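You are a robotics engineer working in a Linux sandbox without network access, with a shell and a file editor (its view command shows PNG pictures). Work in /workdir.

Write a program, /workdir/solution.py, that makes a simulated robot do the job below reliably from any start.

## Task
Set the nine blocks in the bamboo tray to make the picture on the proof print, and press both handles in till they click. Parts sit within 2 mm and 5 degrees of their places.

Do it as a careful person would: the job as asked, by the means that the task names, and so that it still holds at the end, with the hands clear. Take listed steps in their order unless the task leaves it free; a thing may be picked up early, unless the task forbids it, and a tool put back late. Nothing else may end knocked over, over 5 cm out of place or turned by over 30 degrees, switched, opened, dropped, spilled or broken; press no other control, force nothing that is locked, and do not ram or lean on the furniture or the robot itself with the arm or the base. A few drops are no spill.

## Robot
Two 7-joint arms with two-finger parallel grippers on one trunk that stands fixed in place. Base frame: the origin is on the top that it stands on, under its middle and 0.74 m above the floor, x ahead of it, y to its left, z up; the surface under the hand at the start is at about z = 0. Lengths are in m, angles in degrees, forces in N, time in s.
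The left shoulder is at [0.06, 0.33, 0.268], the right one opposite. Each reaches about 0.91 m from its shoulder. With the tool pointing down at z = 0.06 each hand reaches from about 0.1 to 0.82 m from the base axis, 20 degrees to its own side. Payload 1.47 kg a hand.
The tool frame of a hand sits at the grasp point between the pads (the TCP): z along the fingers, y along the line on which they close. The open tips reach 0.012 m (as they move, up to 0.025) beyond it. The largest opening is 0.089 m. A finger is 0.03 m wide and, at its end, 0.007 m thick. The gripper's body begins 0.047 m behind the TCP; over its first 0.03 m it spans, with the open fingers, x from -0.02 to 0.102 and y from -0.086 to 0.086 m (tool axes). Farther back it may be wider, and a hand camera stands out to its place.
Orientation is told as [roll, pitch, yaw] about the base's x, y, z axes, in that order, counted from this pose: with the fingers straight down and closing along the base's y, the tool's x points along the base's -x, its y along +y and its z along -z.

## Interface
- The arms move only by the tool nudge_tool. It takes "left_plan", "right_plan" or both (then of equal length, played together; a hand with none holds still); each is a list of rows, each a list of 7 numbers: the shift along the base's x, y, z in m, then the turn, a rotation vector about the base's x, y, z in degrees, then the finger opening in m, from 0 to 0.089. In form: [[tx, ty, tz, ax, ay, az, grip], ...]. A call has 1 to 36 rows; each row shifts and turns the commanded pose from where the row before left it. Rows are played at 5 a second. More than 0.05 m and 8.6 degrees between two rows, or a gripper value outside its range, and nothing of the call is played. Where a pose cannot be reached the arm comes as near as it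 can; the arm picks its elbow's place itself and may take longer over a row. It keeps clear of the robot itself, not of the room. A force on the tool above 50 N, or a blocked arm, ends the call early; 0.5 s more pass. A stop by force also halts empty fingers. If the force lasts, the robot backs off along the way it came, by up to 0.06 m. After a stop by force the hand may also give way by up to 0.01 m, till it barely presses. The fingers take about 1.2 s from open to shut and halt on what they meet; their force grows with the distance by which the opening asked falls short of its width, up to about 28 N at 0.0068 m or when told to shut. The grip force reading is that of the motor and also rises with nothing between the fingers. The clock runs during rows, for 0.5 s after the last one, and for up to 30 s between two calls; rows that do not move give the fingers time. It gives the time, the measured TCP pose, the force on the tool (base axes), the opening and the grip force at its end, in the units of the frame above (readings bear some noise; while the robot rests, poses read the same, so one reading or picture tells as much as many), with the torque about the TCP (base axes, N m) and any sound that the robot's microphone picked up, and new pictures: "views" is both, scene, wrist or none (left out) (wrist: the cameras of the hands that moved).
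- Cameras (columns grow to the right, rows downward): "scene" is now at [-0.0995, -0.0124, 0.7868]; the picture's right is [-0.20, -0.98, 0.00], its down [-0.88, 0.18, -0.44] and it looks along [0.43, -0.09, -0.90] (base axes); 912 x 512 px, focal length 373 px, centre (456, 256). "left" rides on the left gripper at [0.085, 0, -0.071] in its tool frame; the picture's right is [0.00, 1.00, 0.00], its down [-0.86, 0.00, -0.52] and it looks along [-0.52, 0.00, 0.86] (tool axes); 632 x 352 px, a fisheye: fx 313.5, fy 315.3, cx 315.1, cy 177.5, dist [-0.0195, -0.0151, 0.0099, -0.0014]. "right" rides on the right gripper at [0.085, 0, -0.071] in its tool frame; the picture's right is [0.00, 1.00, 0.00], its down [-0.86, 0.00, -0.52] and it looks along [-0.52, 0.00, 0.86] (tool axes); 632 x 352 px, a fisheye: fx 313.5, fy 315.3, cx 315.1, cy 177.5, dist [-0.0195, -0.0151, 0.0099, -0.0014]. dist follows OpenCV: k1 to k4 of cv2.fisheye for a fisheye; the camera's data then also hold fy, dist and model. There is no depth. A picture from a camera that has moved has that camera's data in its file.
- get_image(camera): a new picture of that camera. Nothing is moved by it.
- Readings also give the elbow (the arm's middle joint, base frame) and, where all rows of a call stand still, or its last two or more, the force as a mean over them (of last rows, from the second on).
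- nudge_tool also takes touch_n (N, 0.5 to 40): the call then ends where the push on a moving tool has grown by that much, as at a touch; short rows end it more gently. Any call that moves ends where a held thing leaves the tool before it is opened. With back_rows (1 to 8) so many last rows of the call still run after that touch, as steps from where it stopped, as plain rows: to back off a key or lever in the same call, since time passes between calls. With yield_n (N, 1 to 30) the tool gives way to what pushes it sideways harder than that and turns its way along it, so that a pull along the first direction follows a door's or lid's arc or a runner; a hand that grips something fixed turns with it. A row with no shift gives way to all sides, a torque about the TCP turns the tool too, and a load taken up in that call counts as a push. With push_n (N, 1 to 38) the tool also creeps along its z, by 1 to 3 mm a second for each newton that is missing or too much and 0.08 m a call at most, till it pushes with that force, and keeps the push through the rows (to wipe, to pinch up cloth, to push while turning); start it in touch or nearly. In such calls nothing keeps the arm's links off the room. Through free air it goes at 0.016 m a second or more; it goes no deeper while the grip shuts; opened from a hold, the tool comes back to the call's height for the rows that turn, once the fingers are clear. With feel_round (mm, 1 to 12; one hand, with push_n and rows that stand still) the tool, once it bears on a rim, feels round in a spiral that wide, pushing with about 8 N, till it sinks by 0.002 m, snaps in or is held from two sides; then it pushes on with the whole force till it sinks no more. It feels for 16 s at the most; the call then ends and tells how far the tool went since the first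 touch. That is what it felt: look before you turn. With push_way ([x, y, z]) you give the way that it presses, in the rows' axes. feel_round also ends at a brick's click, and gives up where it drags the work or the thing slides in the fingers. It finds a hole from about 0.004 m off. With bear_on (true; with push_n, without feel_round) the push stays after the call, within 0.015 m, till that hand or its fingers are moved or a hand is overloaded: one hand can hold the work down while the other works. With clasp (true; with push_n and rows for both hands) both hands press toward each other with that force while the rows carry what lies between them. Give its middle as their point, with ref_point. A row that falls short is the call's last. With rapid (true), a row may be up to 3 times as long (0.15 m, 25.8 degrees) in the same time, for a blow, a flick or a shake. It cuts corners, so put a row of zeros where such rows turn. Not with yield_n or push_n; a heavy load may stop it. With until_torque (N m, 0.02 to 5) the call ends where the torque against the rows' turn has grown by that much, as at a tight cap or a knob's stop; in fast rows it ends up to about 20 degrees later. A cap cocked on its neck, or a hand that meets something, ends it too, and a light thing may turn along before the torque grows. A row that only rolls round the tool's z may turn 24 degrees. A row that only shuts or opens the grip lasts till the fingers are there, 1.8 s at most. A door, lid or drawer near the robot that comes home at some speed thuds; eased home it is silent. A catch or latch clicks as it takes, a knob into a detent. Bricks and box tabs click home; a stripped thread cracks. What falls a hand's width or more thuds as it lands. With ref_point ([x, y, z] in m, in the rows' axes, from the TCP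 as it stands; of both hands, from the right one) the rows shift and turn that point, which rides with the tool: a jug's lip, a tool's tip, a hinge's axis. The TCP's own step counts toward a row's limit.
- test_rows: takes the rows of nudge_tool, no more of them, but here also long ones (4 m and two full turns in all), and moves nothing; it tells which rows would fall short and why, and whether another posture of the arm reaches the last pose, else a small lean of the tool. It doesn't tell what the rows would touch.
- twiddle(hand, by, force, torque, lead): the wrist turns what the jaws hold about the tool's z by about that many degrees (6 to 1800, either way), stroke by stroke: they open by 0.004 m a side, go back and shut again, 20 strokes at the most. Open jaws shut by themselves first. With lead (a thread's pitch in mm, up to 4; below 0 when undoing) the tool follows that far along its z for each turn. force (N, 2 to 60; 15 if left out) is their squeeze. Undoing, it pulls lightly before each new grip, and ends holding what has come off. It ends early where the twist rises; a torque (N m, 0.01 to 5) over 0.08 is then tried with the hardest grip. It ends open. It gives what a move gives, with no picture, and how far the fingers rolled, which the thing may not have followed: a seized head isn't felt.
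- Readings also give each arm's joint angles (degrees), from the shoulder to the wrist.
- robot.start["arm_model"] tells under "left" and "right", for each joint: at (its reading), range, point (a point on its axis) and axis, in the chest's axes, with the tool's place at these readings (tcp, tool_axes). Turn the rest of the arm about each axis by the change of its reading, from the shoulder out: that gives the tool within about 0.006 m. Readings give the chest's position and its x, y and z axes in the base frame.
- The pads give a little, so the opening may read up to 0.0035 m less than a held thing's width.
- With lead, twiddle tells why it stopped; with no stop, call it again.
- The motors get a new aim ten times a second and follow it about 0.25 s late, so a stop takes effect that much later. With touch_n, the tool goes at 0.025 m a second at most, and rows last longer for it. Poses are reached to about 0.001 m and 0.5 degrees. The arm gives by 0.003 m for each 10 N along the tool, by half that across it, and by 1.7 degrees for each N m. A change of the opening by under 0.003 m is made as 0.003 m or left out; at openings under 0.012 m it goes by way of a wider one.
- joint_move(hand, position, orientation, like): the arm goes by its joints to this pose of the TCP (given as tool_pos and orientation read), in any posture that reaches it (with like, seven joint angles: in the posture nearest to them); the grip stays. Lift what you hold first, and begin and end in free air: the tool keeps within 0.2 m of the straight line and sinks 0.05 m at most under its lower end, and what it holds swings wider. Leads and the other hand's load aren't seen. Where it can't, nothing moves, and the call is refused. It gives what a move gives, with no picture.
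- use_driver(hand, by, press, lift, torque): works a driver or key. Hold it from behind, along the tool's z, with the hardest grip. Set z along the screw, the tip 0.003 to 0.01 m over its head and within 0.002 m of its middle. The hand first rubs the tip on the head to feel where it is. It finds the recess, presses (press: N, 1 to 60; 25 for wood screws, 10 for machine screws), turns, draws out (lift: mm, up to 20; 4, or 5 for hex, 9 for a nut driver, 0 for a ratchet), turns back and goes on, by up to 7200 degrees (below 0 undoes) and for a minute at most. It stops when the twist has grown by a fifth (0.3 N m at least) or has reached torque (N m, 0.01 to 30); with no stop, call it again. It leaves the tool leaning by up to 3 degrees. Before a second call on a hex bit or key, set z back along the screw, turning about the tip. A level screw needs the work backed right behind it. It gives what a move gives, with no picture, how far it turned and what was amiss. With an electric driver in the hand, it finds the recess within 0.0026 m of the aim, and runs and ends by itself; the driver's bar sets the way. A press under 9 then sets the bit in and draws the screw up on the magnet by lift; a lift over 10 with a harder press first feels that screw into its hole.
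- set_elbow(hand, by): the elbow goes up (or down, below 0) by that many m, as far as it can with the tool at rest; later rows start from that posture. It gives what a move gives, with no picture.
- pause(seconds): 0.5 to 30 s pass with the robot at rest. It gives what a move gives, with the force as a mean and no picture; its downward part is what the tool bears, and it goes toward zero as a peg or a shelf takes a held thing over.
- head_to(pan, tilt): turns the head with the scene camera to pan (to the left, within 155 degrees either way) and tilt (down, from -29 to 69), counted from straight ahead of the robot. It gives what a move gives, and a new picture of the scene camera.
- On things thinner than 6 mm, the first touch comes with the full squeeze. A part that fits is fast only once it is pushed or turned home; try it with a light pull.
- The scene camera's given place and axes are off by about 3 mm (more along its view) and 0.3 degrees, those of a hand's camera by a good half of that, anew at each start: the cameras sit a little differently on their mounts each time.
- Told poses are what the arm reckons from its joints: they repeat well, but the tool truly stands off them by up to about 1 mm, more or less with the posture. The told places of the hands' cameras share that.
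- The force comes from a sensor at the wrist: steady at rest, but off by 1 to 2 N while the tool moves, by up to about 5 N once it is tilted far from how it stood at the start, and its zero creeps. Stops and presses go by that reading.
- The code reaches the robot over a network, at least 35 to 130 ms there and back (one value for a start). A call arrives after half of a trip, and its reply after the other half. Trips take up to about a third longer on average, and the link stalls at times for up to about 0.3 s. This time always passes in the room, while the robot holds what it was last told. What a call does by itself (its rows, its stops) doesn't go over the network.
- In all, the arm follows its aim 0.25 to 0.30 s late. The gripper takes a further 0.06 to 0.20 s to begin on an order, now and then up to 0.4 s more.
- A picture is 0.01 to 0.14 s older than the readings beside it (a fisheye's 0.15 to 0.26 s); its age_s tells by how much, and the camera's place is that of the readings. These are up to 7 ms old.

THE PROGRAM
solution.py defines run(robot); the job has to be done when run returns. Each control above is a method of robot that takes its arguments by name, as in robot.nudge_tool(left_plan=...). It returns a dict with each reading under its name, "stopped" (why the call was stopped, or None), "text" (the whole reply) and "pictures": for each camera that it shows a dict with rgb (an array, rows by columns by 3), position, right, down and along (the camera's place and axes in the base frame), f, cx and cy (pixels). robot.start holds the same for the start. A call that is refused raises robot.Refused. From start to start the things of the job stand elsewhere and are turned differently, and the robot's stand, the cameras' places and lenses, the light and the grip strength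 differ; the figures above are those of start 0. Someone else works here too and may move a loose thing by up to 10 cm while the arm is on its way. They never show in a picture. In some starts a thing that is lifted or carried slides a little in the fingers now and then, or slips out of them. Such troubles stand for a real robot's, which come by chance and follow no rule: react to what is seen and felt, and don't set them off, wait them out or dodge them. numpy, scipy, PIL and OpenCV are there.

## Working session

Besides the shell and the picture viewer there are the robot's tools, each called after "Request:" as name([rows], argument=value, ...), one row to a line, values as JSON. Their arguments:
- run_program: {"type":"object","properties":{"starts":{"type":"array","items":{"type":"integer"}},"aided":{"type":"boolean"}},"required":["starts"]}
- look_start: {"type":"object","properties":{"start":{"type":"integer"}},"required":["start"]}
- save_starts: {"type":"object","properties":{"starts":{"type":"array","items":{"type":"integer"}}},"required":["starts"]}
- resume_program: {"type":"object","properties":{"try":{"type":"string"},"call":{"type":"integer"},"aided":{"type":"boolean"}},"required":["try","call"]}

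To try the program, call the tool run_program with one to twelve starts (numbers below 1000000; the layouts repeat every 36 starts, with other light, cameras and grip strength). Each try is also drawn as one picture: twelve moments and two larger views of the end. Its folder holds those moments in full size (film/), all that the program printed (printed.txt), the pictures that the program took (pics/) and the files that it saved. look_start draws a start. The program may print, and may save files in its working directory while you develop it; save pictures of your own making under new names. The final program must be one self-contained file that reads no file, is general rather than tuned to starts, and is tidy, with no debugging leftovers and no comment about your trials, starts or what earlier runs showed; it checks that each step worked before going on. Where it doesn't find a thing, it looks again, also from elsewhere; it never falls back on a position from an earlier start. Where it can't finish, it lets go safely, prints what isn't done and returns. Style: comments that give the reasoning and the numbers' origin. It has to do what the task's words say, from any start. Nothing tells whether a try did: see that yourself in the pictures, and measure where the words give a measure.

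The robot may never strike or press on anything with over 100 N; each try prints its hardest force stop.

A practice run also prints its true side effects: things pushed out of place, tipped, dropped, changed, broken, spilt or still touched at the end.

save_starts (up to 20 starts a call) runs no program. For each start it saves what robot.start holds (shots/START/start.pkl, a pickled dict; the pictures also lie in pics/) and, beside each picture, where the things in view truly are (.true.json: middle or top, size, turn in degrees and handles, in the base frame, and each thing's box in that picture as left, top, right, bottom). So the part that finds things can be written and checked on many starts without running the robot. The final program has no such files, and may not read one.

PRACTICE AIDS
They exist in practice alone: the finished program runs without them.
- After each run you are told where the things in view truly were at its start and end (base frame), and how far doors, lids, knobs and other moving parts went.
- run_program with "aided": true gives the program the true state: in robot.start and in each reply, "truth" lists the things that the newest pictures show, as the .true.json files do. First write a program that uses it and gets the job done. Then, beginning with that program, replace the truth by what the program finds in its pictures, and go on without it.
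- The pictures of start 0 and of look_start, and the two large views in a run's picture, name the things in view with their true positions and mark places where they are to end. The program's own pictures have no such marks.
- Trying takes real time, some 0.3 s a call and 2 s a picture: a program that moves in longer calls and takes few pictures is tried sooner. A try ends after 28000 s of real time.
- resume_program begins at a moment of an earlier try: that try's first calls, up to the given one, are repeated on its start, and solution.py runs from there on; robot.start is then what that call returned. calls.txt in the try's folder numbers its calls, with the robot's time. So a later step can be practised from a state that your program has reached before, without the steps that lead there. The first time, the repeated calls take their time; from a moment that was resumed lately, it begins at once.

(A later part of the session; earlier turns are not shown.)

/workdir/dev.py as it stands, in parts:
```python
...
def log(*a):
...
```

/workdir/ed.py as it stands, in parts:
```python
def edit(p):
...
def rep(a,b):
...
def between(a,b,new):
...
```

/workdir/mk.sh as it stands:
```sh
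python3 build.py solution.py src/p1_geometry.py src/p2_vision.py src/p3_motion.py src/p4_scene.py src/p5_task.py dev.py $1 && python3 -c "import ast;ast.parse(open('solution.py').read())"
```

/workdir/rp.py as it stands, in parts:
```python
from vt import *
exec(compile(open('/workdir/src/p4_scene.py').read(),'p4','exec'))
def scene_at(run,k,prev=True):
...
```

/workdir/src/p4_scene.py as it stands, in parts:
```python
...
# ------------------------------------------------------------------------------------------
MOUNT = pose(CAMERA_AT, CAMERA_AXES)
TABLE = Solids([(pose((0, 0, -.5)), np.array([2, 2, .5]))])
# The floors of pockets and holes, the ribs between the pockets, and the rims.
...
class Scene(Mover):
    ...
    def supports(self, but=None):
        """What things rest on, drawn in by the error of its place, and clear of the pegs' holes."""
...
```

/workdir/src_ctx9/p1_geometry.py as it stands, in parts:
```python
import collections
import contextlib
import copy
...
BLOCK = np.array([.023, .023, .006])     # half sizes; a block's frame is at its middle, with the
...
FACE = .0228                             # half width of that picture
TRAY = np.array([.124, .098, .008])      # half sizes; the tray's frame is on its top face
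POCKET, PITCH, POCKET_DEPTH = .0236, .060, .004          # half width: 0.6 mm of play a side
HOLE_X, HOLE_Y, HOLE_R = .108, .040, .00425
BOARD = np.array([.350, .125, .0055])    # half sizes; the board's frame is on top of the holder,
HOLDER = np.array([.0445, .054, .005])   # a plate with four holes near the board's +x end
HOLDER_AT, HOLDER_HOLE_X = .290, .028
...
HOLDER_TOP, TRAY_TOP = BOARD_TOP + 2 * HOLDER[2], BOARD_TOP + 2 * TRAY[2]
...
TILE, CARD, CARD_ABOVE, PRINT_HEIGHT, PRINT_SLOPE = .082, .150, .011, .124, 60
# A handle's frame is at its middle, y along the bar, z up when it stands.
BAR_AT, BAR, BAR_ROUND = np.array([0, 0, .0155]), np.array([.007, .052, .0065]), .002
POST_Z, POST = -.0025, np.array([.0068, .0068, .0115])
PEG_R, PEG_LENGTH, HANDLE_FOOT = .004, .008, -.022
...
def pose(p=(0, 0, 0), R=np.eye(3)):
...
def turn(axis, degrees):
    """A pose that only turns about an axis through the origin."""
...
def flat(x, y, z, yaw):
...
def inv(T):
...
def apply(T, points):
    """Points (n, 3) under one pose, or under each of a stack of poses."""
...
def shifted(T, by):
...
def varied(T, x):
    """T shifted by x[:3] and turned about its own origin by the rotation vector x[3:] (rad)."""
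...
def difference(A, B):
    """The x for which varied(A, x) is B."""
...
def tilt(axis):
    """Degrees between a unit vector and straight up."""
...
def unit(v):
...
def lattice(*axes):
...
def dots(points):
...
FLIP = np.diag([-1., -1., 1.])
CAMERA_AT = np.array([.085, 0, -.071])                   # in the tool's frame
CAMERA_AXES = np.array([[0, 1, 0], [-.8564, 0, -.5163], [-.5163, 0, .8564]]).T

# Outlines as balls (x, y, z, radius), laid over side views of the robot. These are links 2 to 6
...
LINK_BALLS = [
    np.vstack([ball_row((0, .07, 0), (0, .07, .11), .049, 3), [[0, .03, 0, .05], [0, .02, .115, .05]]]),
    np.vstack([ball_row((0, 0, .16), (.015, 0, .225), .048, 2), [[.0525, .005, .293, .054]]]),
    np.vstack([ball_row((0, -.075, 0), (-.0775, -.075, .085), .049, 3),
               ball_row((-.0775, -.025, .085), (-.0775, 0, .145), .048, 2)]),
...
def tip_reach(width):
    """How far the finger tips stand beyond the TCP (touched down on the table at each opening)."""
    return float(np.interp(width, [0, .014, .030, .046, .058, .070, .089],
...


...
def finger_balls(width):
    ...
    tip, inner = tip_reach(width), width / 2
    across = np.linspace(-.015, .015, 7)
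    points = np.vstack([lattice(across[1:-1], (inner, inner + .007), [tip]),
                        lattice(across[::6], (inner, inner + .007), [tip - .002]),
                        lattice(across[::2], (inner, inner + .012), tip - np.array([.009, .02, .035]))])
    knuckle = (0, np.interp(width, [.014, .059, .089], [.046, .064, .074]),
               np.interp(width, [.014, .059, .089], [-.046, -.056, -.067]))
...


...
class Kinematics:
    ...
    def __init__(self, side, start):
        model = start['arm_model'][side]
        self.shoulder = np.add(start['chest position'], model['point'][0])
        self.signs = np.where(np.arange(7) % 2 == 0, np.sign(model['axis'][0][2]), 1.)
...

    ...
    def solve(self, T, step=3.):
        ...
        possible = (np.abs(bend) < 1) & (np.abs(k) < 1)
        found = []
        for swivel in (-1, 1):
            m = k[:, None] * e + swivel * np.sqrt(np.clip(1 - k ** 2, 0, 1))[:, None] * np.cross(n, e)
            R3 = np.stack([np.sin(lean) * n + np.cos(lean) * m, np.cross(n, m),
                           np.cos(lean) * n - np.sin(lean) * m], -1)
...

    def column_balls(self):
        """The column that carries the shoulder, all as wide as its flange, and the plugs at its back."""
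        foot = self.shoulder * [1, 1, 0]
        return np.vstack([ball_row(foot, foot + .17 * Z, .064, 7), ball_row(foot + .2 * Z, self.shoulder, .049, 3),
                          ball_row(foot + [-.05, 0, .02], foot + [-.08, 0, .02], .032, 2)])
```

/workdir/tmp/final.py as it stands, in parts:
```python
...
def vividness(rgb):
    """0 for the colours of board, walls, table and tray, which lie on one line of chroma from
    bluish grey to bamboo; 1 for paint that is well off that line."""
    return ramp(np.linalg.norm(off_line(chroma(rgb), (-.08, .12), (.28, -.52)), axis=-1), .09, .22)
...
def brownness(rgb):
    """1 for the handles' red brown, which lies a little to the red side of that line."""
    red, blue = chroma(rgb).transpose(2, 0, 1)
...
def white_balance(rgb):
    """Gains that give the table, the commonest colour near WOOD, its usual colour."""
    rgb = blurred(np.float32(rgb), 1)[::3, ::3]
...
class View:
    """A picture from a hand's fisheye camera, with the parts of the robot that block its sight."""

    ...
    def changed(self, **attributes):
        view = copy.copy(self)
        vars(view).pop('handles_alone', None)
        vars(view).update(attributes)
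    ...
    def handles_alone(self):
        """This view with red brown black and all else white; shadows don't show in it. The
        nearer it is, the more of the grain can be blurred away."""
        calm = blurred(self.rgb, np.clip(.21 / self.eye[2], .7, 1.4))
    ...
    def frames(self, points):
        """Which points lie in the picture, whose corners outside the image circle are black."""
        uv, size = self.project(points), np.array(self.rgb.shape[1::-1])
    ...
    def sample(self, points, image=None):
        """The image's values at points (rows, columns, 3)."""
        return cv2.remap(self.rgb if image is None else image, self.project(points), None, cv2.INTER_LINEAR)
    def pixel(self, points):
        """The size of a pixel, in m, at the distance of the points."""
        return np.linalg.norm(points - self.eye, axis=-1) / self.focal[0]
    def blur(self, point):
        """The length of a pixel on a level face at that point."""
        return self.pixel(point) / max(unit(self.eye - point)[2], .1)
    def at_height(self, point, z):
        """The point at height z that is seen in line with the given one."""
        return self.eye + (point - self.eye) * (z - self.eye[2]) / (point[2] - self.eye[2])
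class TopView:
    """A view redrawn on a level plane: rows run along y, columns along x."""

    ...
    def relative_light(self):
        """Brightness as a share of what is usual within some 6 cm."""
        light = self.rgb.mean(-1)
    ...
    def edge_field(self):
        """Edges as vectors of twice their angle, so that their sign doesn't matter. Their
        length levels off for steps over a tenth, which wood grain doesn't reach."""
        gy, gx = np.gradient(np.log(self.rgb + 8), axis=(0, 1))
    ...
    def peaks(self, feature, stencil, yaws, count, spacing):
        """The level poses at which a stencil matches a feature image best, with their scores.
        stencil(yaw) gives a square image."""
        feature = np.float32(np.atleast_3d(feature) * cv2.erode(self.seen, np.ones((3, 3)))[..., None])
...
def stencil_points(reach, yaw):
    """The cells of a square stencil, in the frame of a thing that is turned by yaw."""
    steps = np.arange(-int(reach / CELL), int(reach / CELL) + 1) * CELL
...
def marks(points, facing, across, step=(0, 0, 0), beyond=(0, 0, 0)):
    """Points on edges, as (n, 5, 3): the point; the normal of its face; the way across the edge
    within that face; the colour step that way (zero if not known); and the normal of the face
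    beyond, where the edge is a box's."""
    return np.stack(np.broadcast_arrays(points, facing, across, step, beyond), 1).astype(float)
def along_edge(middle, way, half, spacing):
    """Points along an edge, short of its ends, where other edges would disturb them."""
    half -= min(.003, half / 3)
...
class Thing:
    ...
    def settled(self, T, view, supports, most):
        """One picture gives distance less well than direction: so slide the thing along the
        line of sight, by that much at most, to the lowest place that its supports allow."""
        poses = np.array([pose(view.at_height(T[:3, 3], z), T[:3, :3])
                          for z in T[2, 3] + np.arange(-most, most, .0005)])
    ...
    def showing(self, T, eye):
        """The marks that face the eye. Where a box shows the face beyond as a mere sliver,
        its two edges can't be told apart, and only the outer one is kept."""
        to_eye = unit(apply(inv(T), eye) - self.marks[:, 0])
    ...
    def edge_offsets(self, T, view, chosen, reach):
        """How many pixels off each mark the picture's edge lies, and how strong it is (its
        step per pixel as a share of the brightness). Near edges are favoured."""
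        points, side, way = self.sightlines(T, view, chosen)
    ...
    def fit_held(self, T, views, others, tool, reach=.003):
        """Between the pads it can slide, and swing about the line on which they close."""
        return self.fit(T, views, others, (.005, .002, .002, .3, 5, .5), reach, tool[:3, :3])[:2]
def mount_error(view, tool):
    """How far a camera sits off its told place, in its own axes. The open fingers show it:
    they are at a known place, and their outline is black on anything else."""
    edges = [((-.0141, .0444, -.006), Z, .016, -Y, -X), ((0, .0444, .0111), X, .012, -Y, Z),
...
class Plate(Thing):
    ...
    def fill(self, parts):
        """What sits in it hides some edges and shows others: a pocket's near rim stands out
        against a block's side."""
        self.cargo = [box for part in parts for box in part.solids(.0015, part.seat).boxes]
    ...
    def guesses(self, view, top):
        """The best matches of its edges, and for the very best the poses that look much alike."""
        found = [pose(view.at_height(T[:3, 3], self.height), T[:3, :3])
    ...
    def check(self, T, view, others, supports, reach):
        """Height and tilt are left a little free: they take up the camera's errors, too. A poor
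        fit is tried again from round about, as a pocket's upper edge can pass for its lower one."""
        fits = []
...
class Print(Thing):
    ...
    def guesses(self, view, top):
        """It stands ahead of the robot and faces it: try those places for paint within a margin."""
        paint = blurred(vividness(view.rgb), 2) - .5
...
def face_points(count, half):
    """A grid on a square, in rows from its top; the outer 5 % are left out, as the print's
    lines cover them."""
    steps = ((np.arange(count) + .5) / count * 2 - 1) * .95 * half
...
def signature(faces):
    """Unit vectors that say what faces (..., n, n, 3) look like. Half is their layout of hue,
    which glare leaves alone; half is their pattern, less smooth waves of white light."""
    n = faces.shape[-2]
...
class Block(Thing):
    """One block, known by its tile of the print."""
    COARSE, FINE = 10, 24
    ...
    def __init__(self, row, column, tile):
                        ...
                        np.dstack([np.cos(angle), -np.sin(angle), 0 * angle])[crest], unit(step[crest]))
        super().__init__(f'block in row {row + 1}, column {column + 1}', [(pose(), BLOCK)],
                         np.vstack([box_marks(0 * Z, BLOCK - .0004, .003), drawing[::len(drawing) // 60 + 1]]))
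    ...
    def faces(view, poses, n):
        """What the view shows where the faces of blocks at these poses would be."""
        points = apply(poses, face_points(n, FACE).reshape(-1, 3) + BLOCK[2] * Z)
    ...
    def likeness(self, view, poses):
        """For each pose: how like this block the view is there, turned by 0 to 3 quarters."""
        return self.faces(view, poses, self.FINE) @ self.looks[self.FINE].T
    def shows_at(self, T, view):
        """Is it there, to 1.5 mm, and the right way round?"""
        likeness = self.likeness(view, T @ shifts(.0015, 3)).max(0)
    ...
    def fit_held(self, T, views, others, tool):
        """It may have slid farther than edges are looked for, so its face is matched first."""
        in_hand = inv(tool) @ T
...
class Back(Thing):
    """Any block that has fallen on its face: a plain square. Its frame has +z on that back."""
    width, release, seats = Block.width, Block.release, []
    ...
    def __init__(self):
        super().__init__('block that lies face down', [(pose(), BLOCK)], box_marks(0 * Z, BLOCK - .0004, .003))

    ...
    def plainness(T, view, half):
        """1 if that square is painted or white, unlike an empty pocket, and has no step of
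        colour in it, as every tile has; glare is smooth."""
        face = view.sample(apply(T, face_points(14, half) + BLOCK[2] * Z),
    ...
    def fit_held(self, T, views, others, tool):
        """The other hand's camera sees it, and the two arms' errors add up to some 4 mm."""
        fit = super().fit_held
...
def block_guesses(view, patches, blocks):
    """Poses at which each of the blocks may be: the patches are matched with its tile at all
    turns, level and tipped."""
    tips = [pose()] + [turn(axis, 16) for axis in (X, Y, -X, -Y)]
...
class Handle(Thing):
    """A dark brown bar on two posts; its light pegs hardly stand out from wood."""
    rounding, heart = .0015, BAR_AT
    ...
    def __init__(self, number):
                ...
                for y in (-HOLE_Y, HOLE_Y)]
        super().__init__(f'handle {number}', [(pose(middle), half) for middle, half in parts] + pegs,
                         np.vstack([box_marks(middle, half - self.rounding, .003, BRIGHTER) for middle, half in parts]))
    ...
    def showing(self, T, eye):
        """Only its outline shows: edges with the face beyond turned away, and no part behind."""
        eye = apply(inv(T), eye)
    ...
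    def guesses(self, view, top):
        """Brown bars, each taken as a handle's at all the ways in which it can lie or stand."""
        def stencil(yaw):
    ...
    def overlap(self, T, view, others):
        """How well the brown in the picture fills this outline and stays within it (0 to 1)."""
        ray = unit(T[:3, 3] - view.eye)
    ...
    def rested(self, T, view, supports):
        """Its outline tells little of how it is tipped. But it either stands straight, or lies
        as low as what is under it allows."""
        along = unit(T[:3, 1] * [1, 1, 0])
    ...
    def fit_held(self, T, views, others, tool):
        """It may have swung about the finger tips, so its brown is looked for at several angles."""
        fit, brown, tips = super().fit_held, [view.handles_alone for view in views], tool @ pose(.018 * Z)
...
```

```bash
cd /workdir && rm -rf src_pre_tidy && cp -r src src_pre_tidy && cat > tmp/e5.py <<'EOF'
import sys; sys.path.insert(0,'.')
from ed import *
edit('src/p1_geometry.py')
rep("import collections\n", '''"""Set nine picture blocks in the bamboo tray as on the proof print, and click both handles home.

1. A hand camera reads the print. Its nine tiles are all that the program knows of the blocks'
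   looks, so they tell both the pocket of each block and which way round it goes.
2. The hands look over the table. Every picture, then and later, is used to check all things that
   it should show and to search for those that are missing, by fitting their edges.
3. Each block is taken, sighted over its pocket together with the tray, and let down by touch.
   Then all nine are looked at and felt for their height.
4. Each handle is set in its holes and pressed till it clicks. One that lies on its side is first
   passed to the other hand, which takes it from its top. The blocks are then checked once more.

What has been moved, or has slipped out of the fingers, is searched for and taken anew. Lengths
are in m and angles in degrees. Poses are in the base frame unless something else is said.
"""
import collections
''')
rep("""BAR_AT, BAR, BAR_ROUND = np.array([0, 0, .0155]), np.array([.007, .052, .0065]), .002
""","""BAR_AT, BAR = np.array([0, 0, .0155]), np.array([.007, .052, .0065])
""")
rep("""    np.vstack([ball_row((0, .07, 0), (0, .07, .11), .049, 3), [[0, .03, 0, .05], [0, .02, .115, .05]]]),
""","""    np.vstack([ball_row((0, .07, 0), (0, .07, .11), .049, 3),
               [[0, .03, 0, .05], [0, .02, .115, .05]]]),
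""")
rep('''    """How far the finger tips stand beyond the TCP (touched down on the table at each opening)."""''',
    '''    """How far the finger tips stand beyond the TCP, as gauged on the table at each opening."""''')
rep("""    across = np.linspace(-.015, .015, 7)
    points = np.vstack([lattice(across[1:-1], (inner, inner + .007), [tip]),
                        lattice(across[::6], (inner, inner + .007), [tip - .002]),
                        lattice(across[::2], (inner, inner + .012), tip - np.array([.009, .02, .035]))])
""","""    across, behind = np.linspace(-.015, .015, 7), np.array([.009, .02, .035])
    points = np.vstack([lattice(across[1:-1], (inner, inner + .007), [tip]),
                        lattice(across[::6], (inner, inner + .007), [tip - .002]),
                        lattice(across[::2], (inner, inner + .012), tip - behind)])
""")
rep("""        found = []
        for swivel in (-1, 1):
            m = k[:, None] * e + swivel * np.sqrt(np.clip(1 - k ** 2, 0, 1))[:, None] * np.cross(n, e)
""","""        found, aside = [], np.sqrt(np.clip(1 - k ** 2, 0, 1))[:, None] * np.cross(n, e)
        for swivel in (-1, 1):
            m = k[:, None] * e + swivel * aside
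""")
between("    def column_balls",None,'''    def column_balls(self):
        """The column under the shoulder, all as wide as its flange, and the plugs at its back."""
        foot = self.shoulder * [1, 1, 0]
        return np.vstack([ball_row(foot, foot + .17 * Z, .064, 7),
                          ball_row(foot + .2 * Z, self.shoulder, .049, 3),
                          ball_row(foot + [-.05, 0, .02], foot + [-.08, 0, .02], .032, 2)])
''')
rep("""CAMERA_AT = np.array([.085, 0, -.071])                   # in the tool's frame
CAMERA_AXES = np.array([[0, 1, 0], [-.8564, 0, -.5163], [-.5163, 0, .8564]]).T
""","""# A hand's camera in the tool's frame, from the robot's description.
MOUNT = pose((.085, 0, -.071), np.array([[0, 1, 0], [-.8564, 0, -.5163], [-.5163, 0, .8564]]).T)
""")
edit('src/p4_scene.py')
rep("MOUNT = pose(CAMERA_AT, CAMERA_AXES)\n","")
EOF
python3 tmp/e5.py; grep -n "CAMERA_A" src/*.py dev.py vt.py rp.py
cat > src/p2_vision.py <<'EOF'
# ------------------------------------------------------------------------------------------
# Pictures
# ------------------------------------------------------------------------------------------
CELL = .002                  # m a pixel in the top views that are searched
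WOOD = np.array([.21, -.30])             # the table's log(red / green) and log(blue / green)
BRIGHTER = np.ones(3) / np.sqrt(3)
FAR = .0016                  # m a pixel: a block is then 29 pixels wide, the least that tells it;
SHARP = .0012                # and a part that doesn't show within this is not there


def chroma(rgb):
    """log(red / green) and log(blue / green), so shade drops out. The 8 calms dark pixels."""
    return np.log((rgb[..., ::2] + 8) / (rgb[..., 1:2] + 8))


def ramp(value, low, high):
    """0 at low and 1 at high: a soft threshold."""
    return np.clip((value - low) / (high - low), 0, 1).astype(np.float32)


def vividness(rgb):
    """0 for the colours of board, walls, table and tray, which lie on one line of chroma from
    bluish grey to bamboo; 1 for paint that is well off that line."""
    return ramp(np.linalg.norm(off_line(chroma(rgb), (-.08, .12), (.28, -.52)), axis=-1), .09, .22)


def off_line(points, a, b):
    way = np.subtract(b, a)
    return points - a - np.clip((points - a) @ way / (way @ way), 0, 1)[..., None] * way


def brownness(rgb):
    """1 for the handles' red brown, which lies a little to the red side of that line."""
    red, blue = chroma(rgb).transpose(2, 0, 1)
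    off = red + .7 * blue
    return ramp(off, .03, .11) * ramp(off, .40, .30) * ramp(red, .05, .12)


def blurred(image, sigma):
    return cv2.GaussianBlur(image, (0, 0), sigma)


def white_balance(rgb):
    """Gains that give the table, the commonest colour near WOOD, its usual colour."""
    rgb = blurred(np.float32(rgb), 1)[::3, ::3]
    colours, wood = chroma(rgb[rgb[..., 1] > 50]), WOOD
    for radius in (.15, .1, .06, .04, .04):
        near = colours[np.linalg.norm(colours - wood, axis=1) < radius]
        wood = np.median(near, 0) if len(near) else wood
    return np.exp(np.insert(WOOD - wood, 1, 0))


class View:
    """A picture from a hand's fisheye camera, with the parts of the robot that block its sight."""

    def __init__(self, picture, gains=(1, 1, 1), offset=(0, 0, 0), blocked=Solids()):
        self.rgb = blurred(picture['rgb'] * np.float32(gains), .6)
        axes = np.transpose([picture[name] for name in ('right', 'down', 'along')])
        self.pose = pose(picture['position'], axes) @ pose(offset)
        self.blocked = blocked
        self.focal = np.float32([picture['f'], picture['fy']])
        # OpenCV counts from a pixel's middle, the camera's data from its corner.
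        self.centre = np.float32([picture['cx'], picture['cy']]) - .5
        self.bend = np.float32([*picture['dist'][::-1], 1])

    @property
    def eye(self):
        return self.pose[:3, 3]

    def changed(self, **attributes):
        view = copy.copy(self)
        vars(view).pop('handles_alone', None)
        vars(view).update(attributes)
        return view

    @functools.cached_property
    def handles_alone(self):
        """This view with red brown black and all else white; shadows don't show in it. The
        nearer it is, the more of the grain can be blurred away."""
        calm = blurred(self.rgb, np.clip(.21 / self.eye[2], .7, 1.4))
        return self.changed(rgb=np.dstack([255 * (1 - blurred(brownness(calm), .8))] * 3))

    def project(self, points):
        """Column and row of each point, by the model of cv2.fisheye."""
        c = np.float32((points - self.eye) @ self.pose[:3, :3])
        radius = np.hypot(c[..., 0], c[..., 1]) + np.float32(1e-9)
        angle = np.arctan2(radius, c[..., 2])
        stretch = angle * np.polyval(self.bend, np.minimum(angle, 1.5) ** 2) / radius
        return self.centre + self.focal * stretch[..., None] * c[..., :2]

    def frames(self, points):
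        """Which points lie in the picture, whose corners outside the image circle are black."""
        uv, size = self.project(points), np.array(self.rgb.shape[1::-1])
        return ((uv > 3) & (uv < size - 4)).all(-1) & (
            np.linalg.norm(uv - self.centre, axis=-1) < size[0] / 2 - 6)

    def sees(self, points, others=Solids()):
        return self.frames(points) & ~(self.blocked + others).hide(self.eye, points)

    def sample(self, points, image=None):
        """The image's values at points (rows, columns, 3)."""
        image = self.rgb if image is None else image
        return cv2.remap(image, self.project(points), None, cv2.INTER_LINEAR)

    def pixel(self, points):
        """The size of a pixel, in m, at the distance of the points."""
        return np.linalg.norm(points - self.eye, axis=-1) / self.focal[0]

    def blur(self, point):
        """The length of a pixel on a level face at that point."""
        return self.pixel(point) / max(unit(self.eye - point)[2], .1)

    def at_height(self, point, z):
        """The point at height z that is seen in line with the given one."""
        return self.eye + (point - self.eye) * (z - self.eye[2]) / (point[2] - self.eye[2])


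class TopView:
    """A view redrawn on a level plane: rows run along y, columns along x."""

    def __init__(self, view, z, others):
        reach = np.clip(2.2 * view.eye[2], .35, .5)         # beyond that the view is too slanted
        steps = np.arange(-reach, reach, CELL)
        self.points = np.dstack([*np.meshgrid(view.eye[0] + steps, view.eye[1] + steps),
                                 np.full((len(steps),) * 2, z)])
        coarse = self.points[2::4, 2::4]
        seen = view.sees(coarse.reshape(-1, 3), others).reshape(coarse.shape[:2])
        seen &= np.linalg.norm(coarse[..., :2] - view.eye[:2], axis=-1) < reach
        seen = cv2.resize(np.uint8(seen), (len(steps),) * 2, interpolation=cv2.INTER_NEAREST)
        x, y, w, h = cv2.boundingRect(seen) if seen.any() else (0, 0, 8, 8)
        self.points, self.seen = self.points[y:y + h, x:x + w], seen[y:y + h, x:x + w]
        smooth = blurred(view.rgb, .4 * CELL * view.focal[0] / view.eye[2])
        self.rgb = view.sample(self.points, smooth)

    def relative_light(self):
        """Brightness as a share of what is usual within some 6 cm."""
        light = self.rgb.mean(-1)
        usual = np.median(light[self.seen > 0]) if self.seen.any() else 1
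        light = np.where(self.seen, light, usual)
        return light / cv2.medianBlur(np.uint8(np.clip(light, 1, 255)), 61)

    def edge_field(self):
        """Edges as vectors of twice their angle, so that their sign doesn't matter. Their
        length levels off for steps over a tenth, which wood grain doesn't reach."""
        gy, gx = np.gradient(np.log(self.rgb + 8), axis=(0, 1))
        field = np.dstack([(gx ** 2 - gy ** 2).sum(-1), (2 * gx * gy).sum(-1)])
        return blurred(field / ((gx ** 2 + gy ** 2).sum(-1, keepdims=True) + .06 ** 2), 1.2)

    def peaks(self, feature, stencil, yaws, count, spacing):
        """The level poses at which a stencil matches a feature image best, with their scores.
        stencil(yaw) gives a square image."""
        inner = cv2.erode(self.seen, np.ones((3, 3)))
        feature = np.float32(np.atleast_3d(feature) * inner[..., None])
        feature = cv2.copyMakeBorder(feature, *[len(stencil(0)) // 2] * 4, cv2.BORDER_CONSTANT)
        scores = np.array([cv2.matchTemplate(feature, np.float32(stencil(yaw)), cv2.TM_CCORR)
                           for yaw in yaws])
        best, which = scores.max(0), scores.argmax(0)
        found = []
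        for _ in range(count):
            _, score, _, (column, row) = cv2.minMaxLoc(best)
            found.append((score, flat(*self.points[row, column], yaws[which[row, column]])))
            cv2.circle(best, (column, row), int(spacing / CELL), 0, -1)
        return found


def stencil_points(reach, yaw):
    """The cells of a square stencil, in the frame of a thing that is turned by yaw."""
    steps = np.arange(-int(reach / CELL), int(reach / CELL) + 1) * CELL
    x, y = np.meshgrid(steps, steps)
    return apply(turn(Z, -yaw), np.dstack([x, y, 0 * x]))


def contrast_stencil(inside, around):
    return inside / inside.sum() - around / around.sum()


# ------------------------------------------------------------------------------------------
# Things, and how their edges are fitted to pictures
# ------------------------------------------------------------------------------------------
SIDES = X, Y, -X, -Y


def marks(points, facing, across, step=(0, 0, 0), beyond=(0, 0, 0)):
    """Points on edges, as (n, 5, 3): the point; the normal of its face; the way across the edge
    within that face; the colour step that way (zero if not known); and the normal of the face
    beyond, where the edge is a box's."""
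    return np.stack(np.broadcast_arrays(points, facing, across, step, beyond), 1).astype(float)


def along_edge(middle, way, half, spacing):
    """Points along an edge, short of its ends, where other edges would disturb them."""
    half -= min(.003, half / 3)
    return middle + np.linspace(-half, half, int(2 * half / spacing) + 2)[:, None] * way


def level_edge(middle, across, half, spacing):
    return along_edge(middle, np.cross(across, Z), half, spacing)


def box_marks(middle, half, spacing, step=(0, 0, 0)):
    found = []
    for facing, across in itertools.product(np.vstack([np.eye(3), -np.eye(3)]), repeat=2):
        way = np.cross(facing, across)
        if way.any():
            points = along_edge(middle + (facing + across) * half, way, np.abs(way) @ half, spacing)
            found.append(marks(points, facing, across, step, across))
    return np.vstack(found)


def hole_marks(x):
    outward = np.array([apply(turn(Z, angle), X) for angle in range(0, 360, 30)])
    return np.vstack([marks(middle + HOLE_R * outward, Z, outward, BRIGHTER)
                      for middle in lattice((-x, x), (-HOLE_Y, HOLE_Y), [0])])


class Thing:
    """boxes and marks are in the thing's own frame; pose is None until it is found. Each kind
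    has guesses, which searches a view for it, and check, which fits one pose and returns it
    with its quality (0 to 1) and the share of the thing that is in sight."""
    rounding = 0.            # the radius of its edges
    heart = np.zeros(3)      # the middle of its bulk
    sure, kept = .65, .6     # the quality that counts as a find, and as seen again where it was

    def __init__(self, name, boxes, edge_marks):
        self.name, self.boxes, self.marks = name, boxes, edge_marks
        self.pose = self.seen_in = self.in_hand = None
        self.seat = None             # its pose in the tray's frame, once it sits there
        self.missing = True          # not yet found, or not where it was last seen
        self.blur = np.inf           # that of the view which the pose is from
        self.outline = dots(np.vstack([
            apply(at, lattice(*(np.linspace(-h, h, min(int(h / .005), 10) + 2) for h in half)))
            for at, half in boxes]))

    def solids(self, grown=0., T=None):
        return Solids(moved_boxes(self.pose if T is None else T,
                                  [(at, half + grown) for at, half in self.boxes]))

    def settled(self, T, view, supports, most=None):
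        """One picture gives distance less well than direction: so slide the thing along the
        line of sight to the lowest place that its supports allow. That is by 14 pixels' worth
        at most: what half a pixel in a block's width makes in its distance, with some spare."""
        most = most or 14 * view.pixel(T[:3, 3])
        poses = np.array([pose(view.at_height(T[:3, 3], z), T[:3, :3])
                          for z in T[2, 3] + np.arange(-most, most, .0005)])
        lowest = np.argmax(supports.headroom(apply(poses, self.outline[:, :3])) > -.0003)
        return poses[lowest] if lowest else T

    def showing(self, T, eye):
        """The marks that face the eye. Where a box shows the face beyond as a mere sliver,
        its two edges can't be told apart, and only the outer one is kept."""
        to_eye = unit(apply(inv(T), eye) - self.marks[:, 0])
        facing, beyond = (self.marks[:, 1] * to_eye).sum(1), (self.marks[:, 4] * to_eye).sum(1)
        inner = np.where(beyond > 0, np.minimum(facing, beyond) > .25, facing > .15)
        return np.where(beyond < 0, facing > 0, inner)

    def sightlines(self, T, view, chosen):
        """The marks' points, and the directions across and along them as the view sees them."""
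        points = apply(T, chosen[:, 0])
        facing, across = (chosen[:, k] @ T[:3, :3].T for k in (1, 2))
        way = np.cross(facing, across)
        side = unit(np.cross(points - view.eye, way))
        side *= np.sign((side * across).sum(1, keepdims=True))
        return points + self.rounding * side, side, way

    def visible(self, T, view, others):
        """The marks that are in sight with 2 pixels to either side, and how many face the eye."""
        chosen = self.marks[self.showing(T, view.eye)]
        points, side, _ = self.sightlines(T, view, chosen)
        beside = 2 * side * view.pixel(points)[:, None]
        in_sight = view.sees(points + beside, others) & view.sees(points - beside, others)
        return chosen[in_sight], len(chosen)

    def edge_offsets(self, T, view, chosen, reach):
        """How many pixels off each mark the picture's edge lies, and how strong it is (its
        step per pixel as a share of the brightness). Near edges are favoured."""
        points, side, way = self.sightlines(T, view, chosen)
        pixel = view.pixel(points)[:, None, None]
        steps = np.arange(-reach - 2, reach + 3)
        across = points[:, None] + pixel * steps[:, None] * side[:, None]
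        colours = sum(view.sample(across + k * pixel * way[:, None]) for k in (-1.5, 0, 1.5))
        change = (colours[:, 2:] - colours[:, :-2]) / 2 / (colours.mean((1, 2), keepdims=True) + 60)
        step = chosen[:, None, 3]
        strength = np.where(step.any(-1), (change * step).sum(-1), np.linalg.norm(change, axis=-1))
        before, here, after = strength[:, :-2], strength[:, 1:-1], strength[:, 2:]
        crest = (here >= before) & (here > after) & (here > 0)
        best = np.argmax(crest * np.sqrt(np.abs(here)) * np.exp(-(steps[2:-2] / reach) ** 2), 1)
        each = np.arange(len(best))
        before, here, after, crest = (a[each, best] for a in (before, here, after, crest))
        offset = best - reach + (after - before) / (2 * np.maximum(2 * here - before - after, 1e-9))
        return np.where(crest, offset, 0), crest * here, points, side / pixel[:, 0]

    def fit(self, T, views, others, spread, reach=.005, axes=np.eye(3)):
        """Move T until the marks lie on the pictures' edges: least squares in which far edges
        count little, with a search that narrows from reach to 2 pixels. spread is how far T may
        be off, along (m) and about (degrees) the axes. Returns the pose, the share of the
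        visible marks that found their edge, and the share of the marks that are visible."""
        start = T
        prior = np.kron(np.eye(2), axes).T / np.r_[spread[:3], np.radians(spread[3:])][:, None]
        for k, share in enumerate((1, 1, .7, .5, .35, .25, 0, 0, 0)):
            if k % 3 == 0:
                chosen = [self.visible(T, view, others) for view in views]
                count = sum(len(found) for found, _ in chosen)
                if count < 12:
                    return start, 0., 0.
            rows, offsets, weights, scales = [], [], [], []
            for view, (found, _) in zip(views, chosen):
                if len(found):
                    pixel = np.median(view.pixel(apply(T, found[:, 0])))
                    pixels = int(np.clip(share * reach / pixel, 2, 16))
                    offset, strength, points, side = self.edge_offsets(T, view, found, pixels)
                    rows.append(np.c_[side, np.cross(points - T[:3, 3], side)])
                    offsets.append(offset)
                    weights.append(ramp(strength, .02, .08))
                    scales.append(np.full(len(found), .3 * pixels))
            J, offset, weight, scale = (np.concatenate(a) for a in (rows, offsets, weights, scales))
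            x = np.zeros(6)
            for _ in range(3):
                w = weight / (1 + ((offset - J @ x) / scale) ** 2) ** 2 / (1 + scale ** 2)
                x = np.linalg.solve((J.T * w) @ J + prior.T @ prior,
                                    (J.T * w) @ offset + prior.T @ prior @ difference(T, start))
            T = varied(T, x)
        found = ramp(weight, 0, .5) * np.exp(-((offset - J @ x) / 1.2) ** 2)
        return T, found.mean(), count / sum(facing for _, facing in chosen)

    def fit_held(self, T, views, others, tool, reach=.003):
        """Between the pads it can slide, and swing about the line on which they close."""
        return self.fit(T, views, others, (.005, .002, .002, .3, 5, .5), reach, tool[:3, :3])[:2]


def best_fit(fits):
    """Of (pose, quality, ...), the one with the highest quality."""
    return max(fits, key=lambda fit: fit[1])


def mount_error(view, tool):
    """How far a camera sits off its told place, in its own axes. The open fingers show it:
    they are at a known place, and their outline is black on anything else."""
    edges = [((-.0141, .0444, -.006), Z, .016, -Y, -X), ((0, .0444, .0111), X, .012, -Y, Z),
             ((.0146, .0522, .003), Z, .007, X, Y), ((.0146, .0530, -.017), Z, .009, X, Y)]
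    one = np.vstack([marks(along_edge(np.array(middle), way, half, .001), facing, across, BRIGHTER)
                     for middle, way, half, facing, across in edges])
    mirror = np.array([[1, -1, 1]] * 3 + [[1, 1, 1]] * 2)
    fingers = Thing('fingers', finger_boxes(OPEN), np.vstack([one, one * mirror]))
    outline = view.changed(rgb=np.minimum(view.rgb.max(-1, keepdims=True), 110).repeat(3, -1))
    T, support, _ = fingers.fit(tool, [outline], Solids(), (.003, .003, .003, .01, .01, .01), .006)
    return (tool - T)[:3, 3] @ view.pose[:3, :3] * (support > .6)


class Plate(Thing):
    """The tray or the board: it lies about level at a known height, and is known by its
    outline, its holes and its log(blue / green)."""

    def __init__(self, name, boxes, edge_marks, height, lookalikes, blue):
        super().__init__(name, boxes, edge_marks)
        self.height, self.lookalikes, self.blue = height, lookalikes, blue
        self.own_marks = edge_marks
        self.cargo = []              # the boxes of what sits in it, in its own frame

    def fill(self, parts):
        """What sits in it hides some edges and shows others: a pocket's near rim stands out
        against a block's side."""
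        self.cargo = [box for part in parts for box in part.solids(.0015, part.seat).boxes]
        filled = [part.seat[:3, 3] * (1, 1, 0) for part in parts if isinstance(part, Block)]
        self.marks = np.vstack([self.own_marks] + [
            marks(level_edge(middle + POCKET * outward, outward, POCKET, .01), Z, outward,
                  beyond=outward) for middle in filled for outward in SIDES])

    def showing(self, T, eye):
        beside = self.marks[:, 0] + .0012 * self.marks[:, 4]
        return super().showing(T, eye) & ~Solids(self.cargo).hide(apply(inv(T), eye), beside)

    def stencil(self, yaw):
        """Its upper edges within 0.16 m of its frame, as in TopView.edge_field."""
        points, facing, across = (self.marks[:, k] @ turn(Z, yaw)[:3, :3].T for k in range(3))
        rim = int(.16 / CELL)
        cells = np.round(points[:, :2] / CELL).astype(int) + rim
        upper = (facing[:, 2] > .5) | (across[:, 2] > .5)
        upper &= ((cells >= 0) & (cells <= 2 * rim)).all(1)
        nx, ny, _ = (facing + across)[upper].T
        stencil = np.zeros((2 * rim + 1, 2 * rim + 1, 2))
        stencil[cells[upper, 1], cells[upper, 0]] = np.c_[nx ** 2 - ny ** 2, 2 * nx * ny]
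        return stencil

    def guesses(self, view, top):
        """The best matches of its edges, and for the very best the poses that look much alike."""
        found = [pose(view.at_height(T[:3, 3], self.height), T[:3, :3])
                 for _, T in top.peaks(top.edge_field(), self.stencil, range(0, 360, 4), 3, .03)]
        return found + [found[0] @ change for change in self.lookalikes]

    def check(self, T, view, others, supports, reach):
        """Height and tilt are left a little free: they take up the camera's errors, too. A poor
        fit is tried again from round about, as a pocket's upper edge can pass for its lower one."""
        fits = []
        for shift in (0 * X, *SIDES):
            rough, _, _ = self.fit(T @ pose(.004 * shift), [view], others,
                                   (.02, .02, .0005, .3, .3, 5), reach)
            fits.append(self.fit(rough, [view], others, (.01, .01, .002, 1.2, 1.2, 3), .003))
            if fits[-1][1] > .75 or fits[0][1] < .25:
                break
        T, support, shown = best_fit(fits)
        at, half = self.boxes[-1]
        points = apply(T @ at, lattice(*[np.linspace(-.9, .9, 31)] * 2, [1]) * half)
        points = points[view.sees(points, others + Solids(moved_boxes(T, self.cargo)))]
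        if len(points) < 10 or shown < .1 or abs(T[2, 3] - self.height) > .008:
            return T, 0., shown
        coloured = np.mean(np.abs(chroma(view.sample(points[None]))[..., 1] - self.blue) < .2)
        return T, support * ramp(coloured, .2, .4), shown


def make_tray():
    """The pockets' walls are darker than the faces over and under them. Of the tray's outline
    only the top face's counts: the lower edges can't be told from their shadow."""
    walls = [marks(level_edge(middle - POCKET * inward + (up - 1) * POCKET_DEPTH / 2 * Z,
                              inward, POCKET, .007), inward, up * Z, BRIGHTER)
             for middle in lattice(*[(-PITCH, 0, PITCH)] * 2, [0])
             for inward in SIDES for up in (-1, 1)]
    rim = [marks(level_edge(TRAY * outward, outward, TRAY @ np.abs(np.cross(outward, Z)), .007),
                 Z, outward) for outward in SIDES]
    return Plate('tray', [(pose(-TRAY[2] * Z), TRAY)],
                 np.vstack([*walls, *rim, hole_marks(HOLE_X)]), TRAY_TOP,
                 lookalikes=[pose(PITCH * way) for way in SIDES], blue=-.40)


def make_board():
    parts = [(-HOLDER[2] * Z, HOLDER), (np.array([-HOLDER_AT, 0, BOARD[2] - HOLDER_TOP]), BOARD)]
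    edges = [box_marks(*part, .007) for part in parts]
    return Plate('board', [(pose(middle), half) for middle, half in parts],
                 np.vstack([hole_marks(HOLDER_HOLE_X), *edges]), HOLDER_TOP,
                 lookalikes=[turn(Z, angle) for angle in (90, 180, 270)], blue=.06)


class Print(Thing):
    """The proof print: nine tiles, with white lines 2 mm wide between them and a white margin."""

    def __init__(self):
        lines = [marks(level_edge(at * across, across, 1.5 * TILE, .008), Z, across, BRIGHTER)
                 for across in SIDES for at in (-TILE / 2 - .001, TILE / 2 - .001, 1.5 * TILE)]
        # The box takes in the stand, which reaches 0.17 m behind the card's face.
        box = pose((0, CARD_ABOVE, -.085)), np.array([CARD, CARD, .085])
        super().__init__('print', [box], np.vstack(lines))

    def guesses(self, view, top):
        """It stands ahead of the robot and faces it: try those places for paint within a margin."""
        paint = blurred(vividness(view.rgb), 2) - .5
        inner = lattice(*[np.linspace(-1.35, 1.35, 6) * TILE] * 2, [0])
        margin = np.vstack([level_edge(1.62 * TILE * across, across, 1.5 * TILE, .04)
                            for across in SIDES])
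        places = lattice(np.arange(.3, .85, .01), np.arange(-.6, .6, .01), [PRINT_HEIGHT])
        found = []
        for yaw in range(-130, -49, 8):
            R = turn(Z, yaw) @ turn(X, PRINT_SLOPE)
            score = sum(sign * view.sample(places[:, None] + apply(R, points), paint).mean(1)
                        for sign, points in ((1, inner), (-1, margin)))
            found.append((score.max(), shifted(R, places[score.argmax()])))
        return [T for _, T in sorted(found, key=lambda entry: -entry[0])[:3]]

    def check(self, T, view, others, supports, reach):
        T, support, shown = self.fit(T, [view], others, (.02, .02, .002, .5, .5, 8), 2 * reach)
        return T, support * ramp(shown, .15, .3), shown


def face_points(count, half):
    """A grid on a square, in rows from its top; the outer 5 % are left out, as the print's
    lines cover them."""
    steps = ((np.arange(count) + .5) / count * 2 - 1) * .95 * half
    return np.dstack([*np.meshgrid(steps, -steps), np.zeros((count, count))])


def shifts(most, count):
    steps = np.linspace(-most, most, count)
    return np.array([pose(shift) for shift in lattice(steps, steps, [0])])


def signature(faces):
    """Unit vectors that say what faces (..., n, n, 3) look like. Half is their layout of hue,
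    which glare leaves alone; half is their pattern, less smooth waves of white light."""
    n = faces.shape[-2]
    waves = unit(np.cos(np.pi * np.outer(range(n // 4), np.arange(n) + .5) / n))
    waves = np.float32(np.kron(waves, waves))
    colours = np.swapaxes(faces.reshape(*faces.shape[:-3], n * n, 3), -1, -2)
    hue = colours - colours.mean(-2, keepdims=True)
    pattern = colours - colours.mean(-1, keepdims=True)
    pattern = pattern - (pattern.mean(-2, keepdims=True) @ waves.T) @ waves
    halves = [unit(part.reshape(*faces.shape[:-3], -1)) for part in (hue, pattern)]
    return np.concatenate(halves, -1) * .5 ** .5


def drawing_marks(tile):
    """Some 60 marks on the edges within a tile's drawing, as they lie on its block."""
    gy, gx = np.gradient(blurred(tile, 1.), axis=(0, 1))
    angle = np.arctan2(2 * (gx * gy).sum(-1), (gx ** 2 - gy ** 2).sum(-1)) / 2
    dx, dy = np.cos(angle), np.sin(angle)
    step = gx * dx[..., None] + gy * dy[..., None]
    strength = np.linalg.norm(step, axis=-1)
    x, y = np.meshgrid(*[np.arange(len(tile))] * 2)
    behind, ahead = (cv2.remap(strength, *np.float32([x + s * dx, y + s * dy]), cv2.INTER_LINEAR)
                     for s in (-1, 1))
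    crest = (strength > np.maximum(behind, ahead)) & (strength > .06 * tile.mean())
    crest[:3] = crest[-3:] = crest[:, :3] = crest[:, -3:] = False
    found = marks(face_points(len(tile), FACE)[crest] + BLOCK[2] * Z, Z,
                  np.dstack([dx, -dy, 0 * dx])[crest], unit(step[crest]))
    return found[::len(found) // 60 + 1]


BLOCK_MARKS = box_marks(0 * Z, BLOCK - .0004, .003)      # its edges are slightly rounded
BLOCK_SPREAD = .01, .01, .006, 10, 10                    # it may lie on an edge of something


class Block(Thing):
    """One block, known by its tile of the print."""
    COARSE, FINE = 10, 24    # pixels across its face, for the search and for the check
    width, depth = 2 * BLOCK[0], POCKET_DEPTH
    release = .052           # 3 mm a side, and the 7 mm of a finger, fit the 14 mm between blocks

    def __init__(self, row, column, tile):
        tile = np.float32(tile)
        super().__init__(f'block in row {row + 1}, column {column + 1}', [(pose(), BLOCK)],
                         np.vstack([BLOCK_MARKS, drawing_marks(tile)]))
        self.seats = [pose(((column - 1) * PITCH, (1 - row) * PITCH, BLOCK[2] - POCKET_DEPTH))]
        self.looks = {}
        for n in (self.COARSE, self.FINE):
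            small = cv2.resize(blurred(tile, .35 * len(tile) / n), (n, n))
            # A block that is turned left by quarter turns shows its tile turned that way.
            self.looks[n] = signature(np.array([np.rot90(small, k) for k in range(4)]))

    @staticmethod
    def faces(view, poses, n):
        """What the view shows where the faces of blocks at these poses would be."""
        points = apply(poses, face_points(n, FACE).reshape(-1, 3) + BLOCK[2] * Z)
        image = blurred(view.rgb, .3 * 2 * BLOCK[0] / n / view.pixel(poses[0, :3, 3]))
        return signature(view.sample(points, image).reshape(-1, n, n, 3))

    def likeness(self, view, poses):
        """For each pose: how like this block the view is there, turned by 0 to 3 quarters."""
        return self.faces(view, poses, self.FINE) @ self.looks[self.FINE].T

    def shows_at(self, T, view):
        """Is it there, to 1.5 mm, and the right way round?"""
        likeness = self.likeness(view, T @ shifts(.0015, 3)).max(0)
        return likeness.argmax() == 0 and likeness[0] > .75

    def check(self, T, view, others, supports, reach):
        """A round drawing looks much the same turned and shifted. So every quarter turn that
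        comes near the best is fitted, each from its own best shift."""
        trials = T @ shifts(.0045, 7)
        rough, fits = self.likeness(view, trials), []
        for quarter in np.flatnonzero(rough.max(0) >= max(rough.max() - .12, min(rough.max(), .7))):
            T = trials[rough[:, quarter].argmax()] @ turn(Z, 90 * quarter)
            T, support, shown = self.fit(T, [view], others, (*BLOCK_SPREAD, 10), reach)
            likeness = self.likeness(view, T[None])[0]
            upright = likeness.argmax() == 0 and tilt(T[:3, 2]) < 70
            fits.append((T, min(support + .3, ramp(likeness[0], .45, 1)) * upright, shown))
        T, quality, shown = best_fit(fits)
        return self.settled(T, view, supports), quality * ramp(shown, .4, .7), shown

    def fit_held(self, T, views, others, tool):
        """It may have slid farther than edges are looked for, so its face is matched first."""
        in_hand = inv(tool) @ T
        slides = lattice(np.linspace(-.0075, .0075, 11), [0], np.linspace(-.003, .009, 7),
                         [0], (-.2, -.1, 0, .1, .2), [0])
        trials = np.array([tool @ varied(in_hand, slide) for slide in slides])
        fit, matched = super().fit_held, trials[self.likeness(views[0], trials)[:, 0].argmax()]
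        return best_fit(fit(start, views, others, tool) for start in (T, matched))


class Back(Thing):
    """Any block that has fallen on its face: a plain square. Its frame has +z on that back."""
    width, release, seats = Block.width, Block.release, []
    sure, kept = .82, .77    # higher, as it has no drawing to be known by

    def __init__(self):
        super().__init__('block that lies face down', [(pose(), BLOCK)], BLOCK_MARKS)

    @staticmethod
    def plainness(T, view, half):
        """1 if that square is painted or white, unlike an empty pocket, and has no step of
        colour in it, as every tile has; glare is smooth."""
        face = view.sample(apply(T, face_points(14, half) + BLOCK[2] * Z),
                           blurred(view.rgb, .001 / view.pixel(T[:3, 3])))
        step = max(np.abs(np.diff(face, 2, axis)).max() for axis in (0, 1))
        painted = np.maximum(vividness(face), ramp(chroma(face)[..., 1], -.2, -.1)).mean()
        return ramp(step / (face.max(-1).mean() + 20), .2, .1) * ramp(painted, .5, .9)

    def guesses(self, view, patches):
        return [T @ turn(Z, yaw) for T in patches if self.plainness(T, view, .012) > .5
                for yaw in range(0, 90, 15)]

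    def check(self, T, view, others, supports, reach):
        for share in (1.5, 1):
            T, support, shown = self.fit(T, [view], others, (*BLOCK_SPREAD, 15), share * reach)
        clear = tilt(T[:3, 2]) < 40 and view.blur(T[:3, 3]) < FAR
        quality = support * self.plainness(T, view, .02) * ramp(shown, .4, .7) * clear
        return self.settled(T, view, supports), quality, shown

    def fit_held(self, T, views, others, tool):
        """The other hand's camera sees it, and the two arms' errors add up to some 4 mm."""
        fit = super().fit_held
        return best_fit(fit(T @ shift, views, others, tool) for shift in shifts(.004, 3))


def painted_patches(view, top, block, supports):
    """Level poses of blocks, at the patches of their size that are painted or white."""
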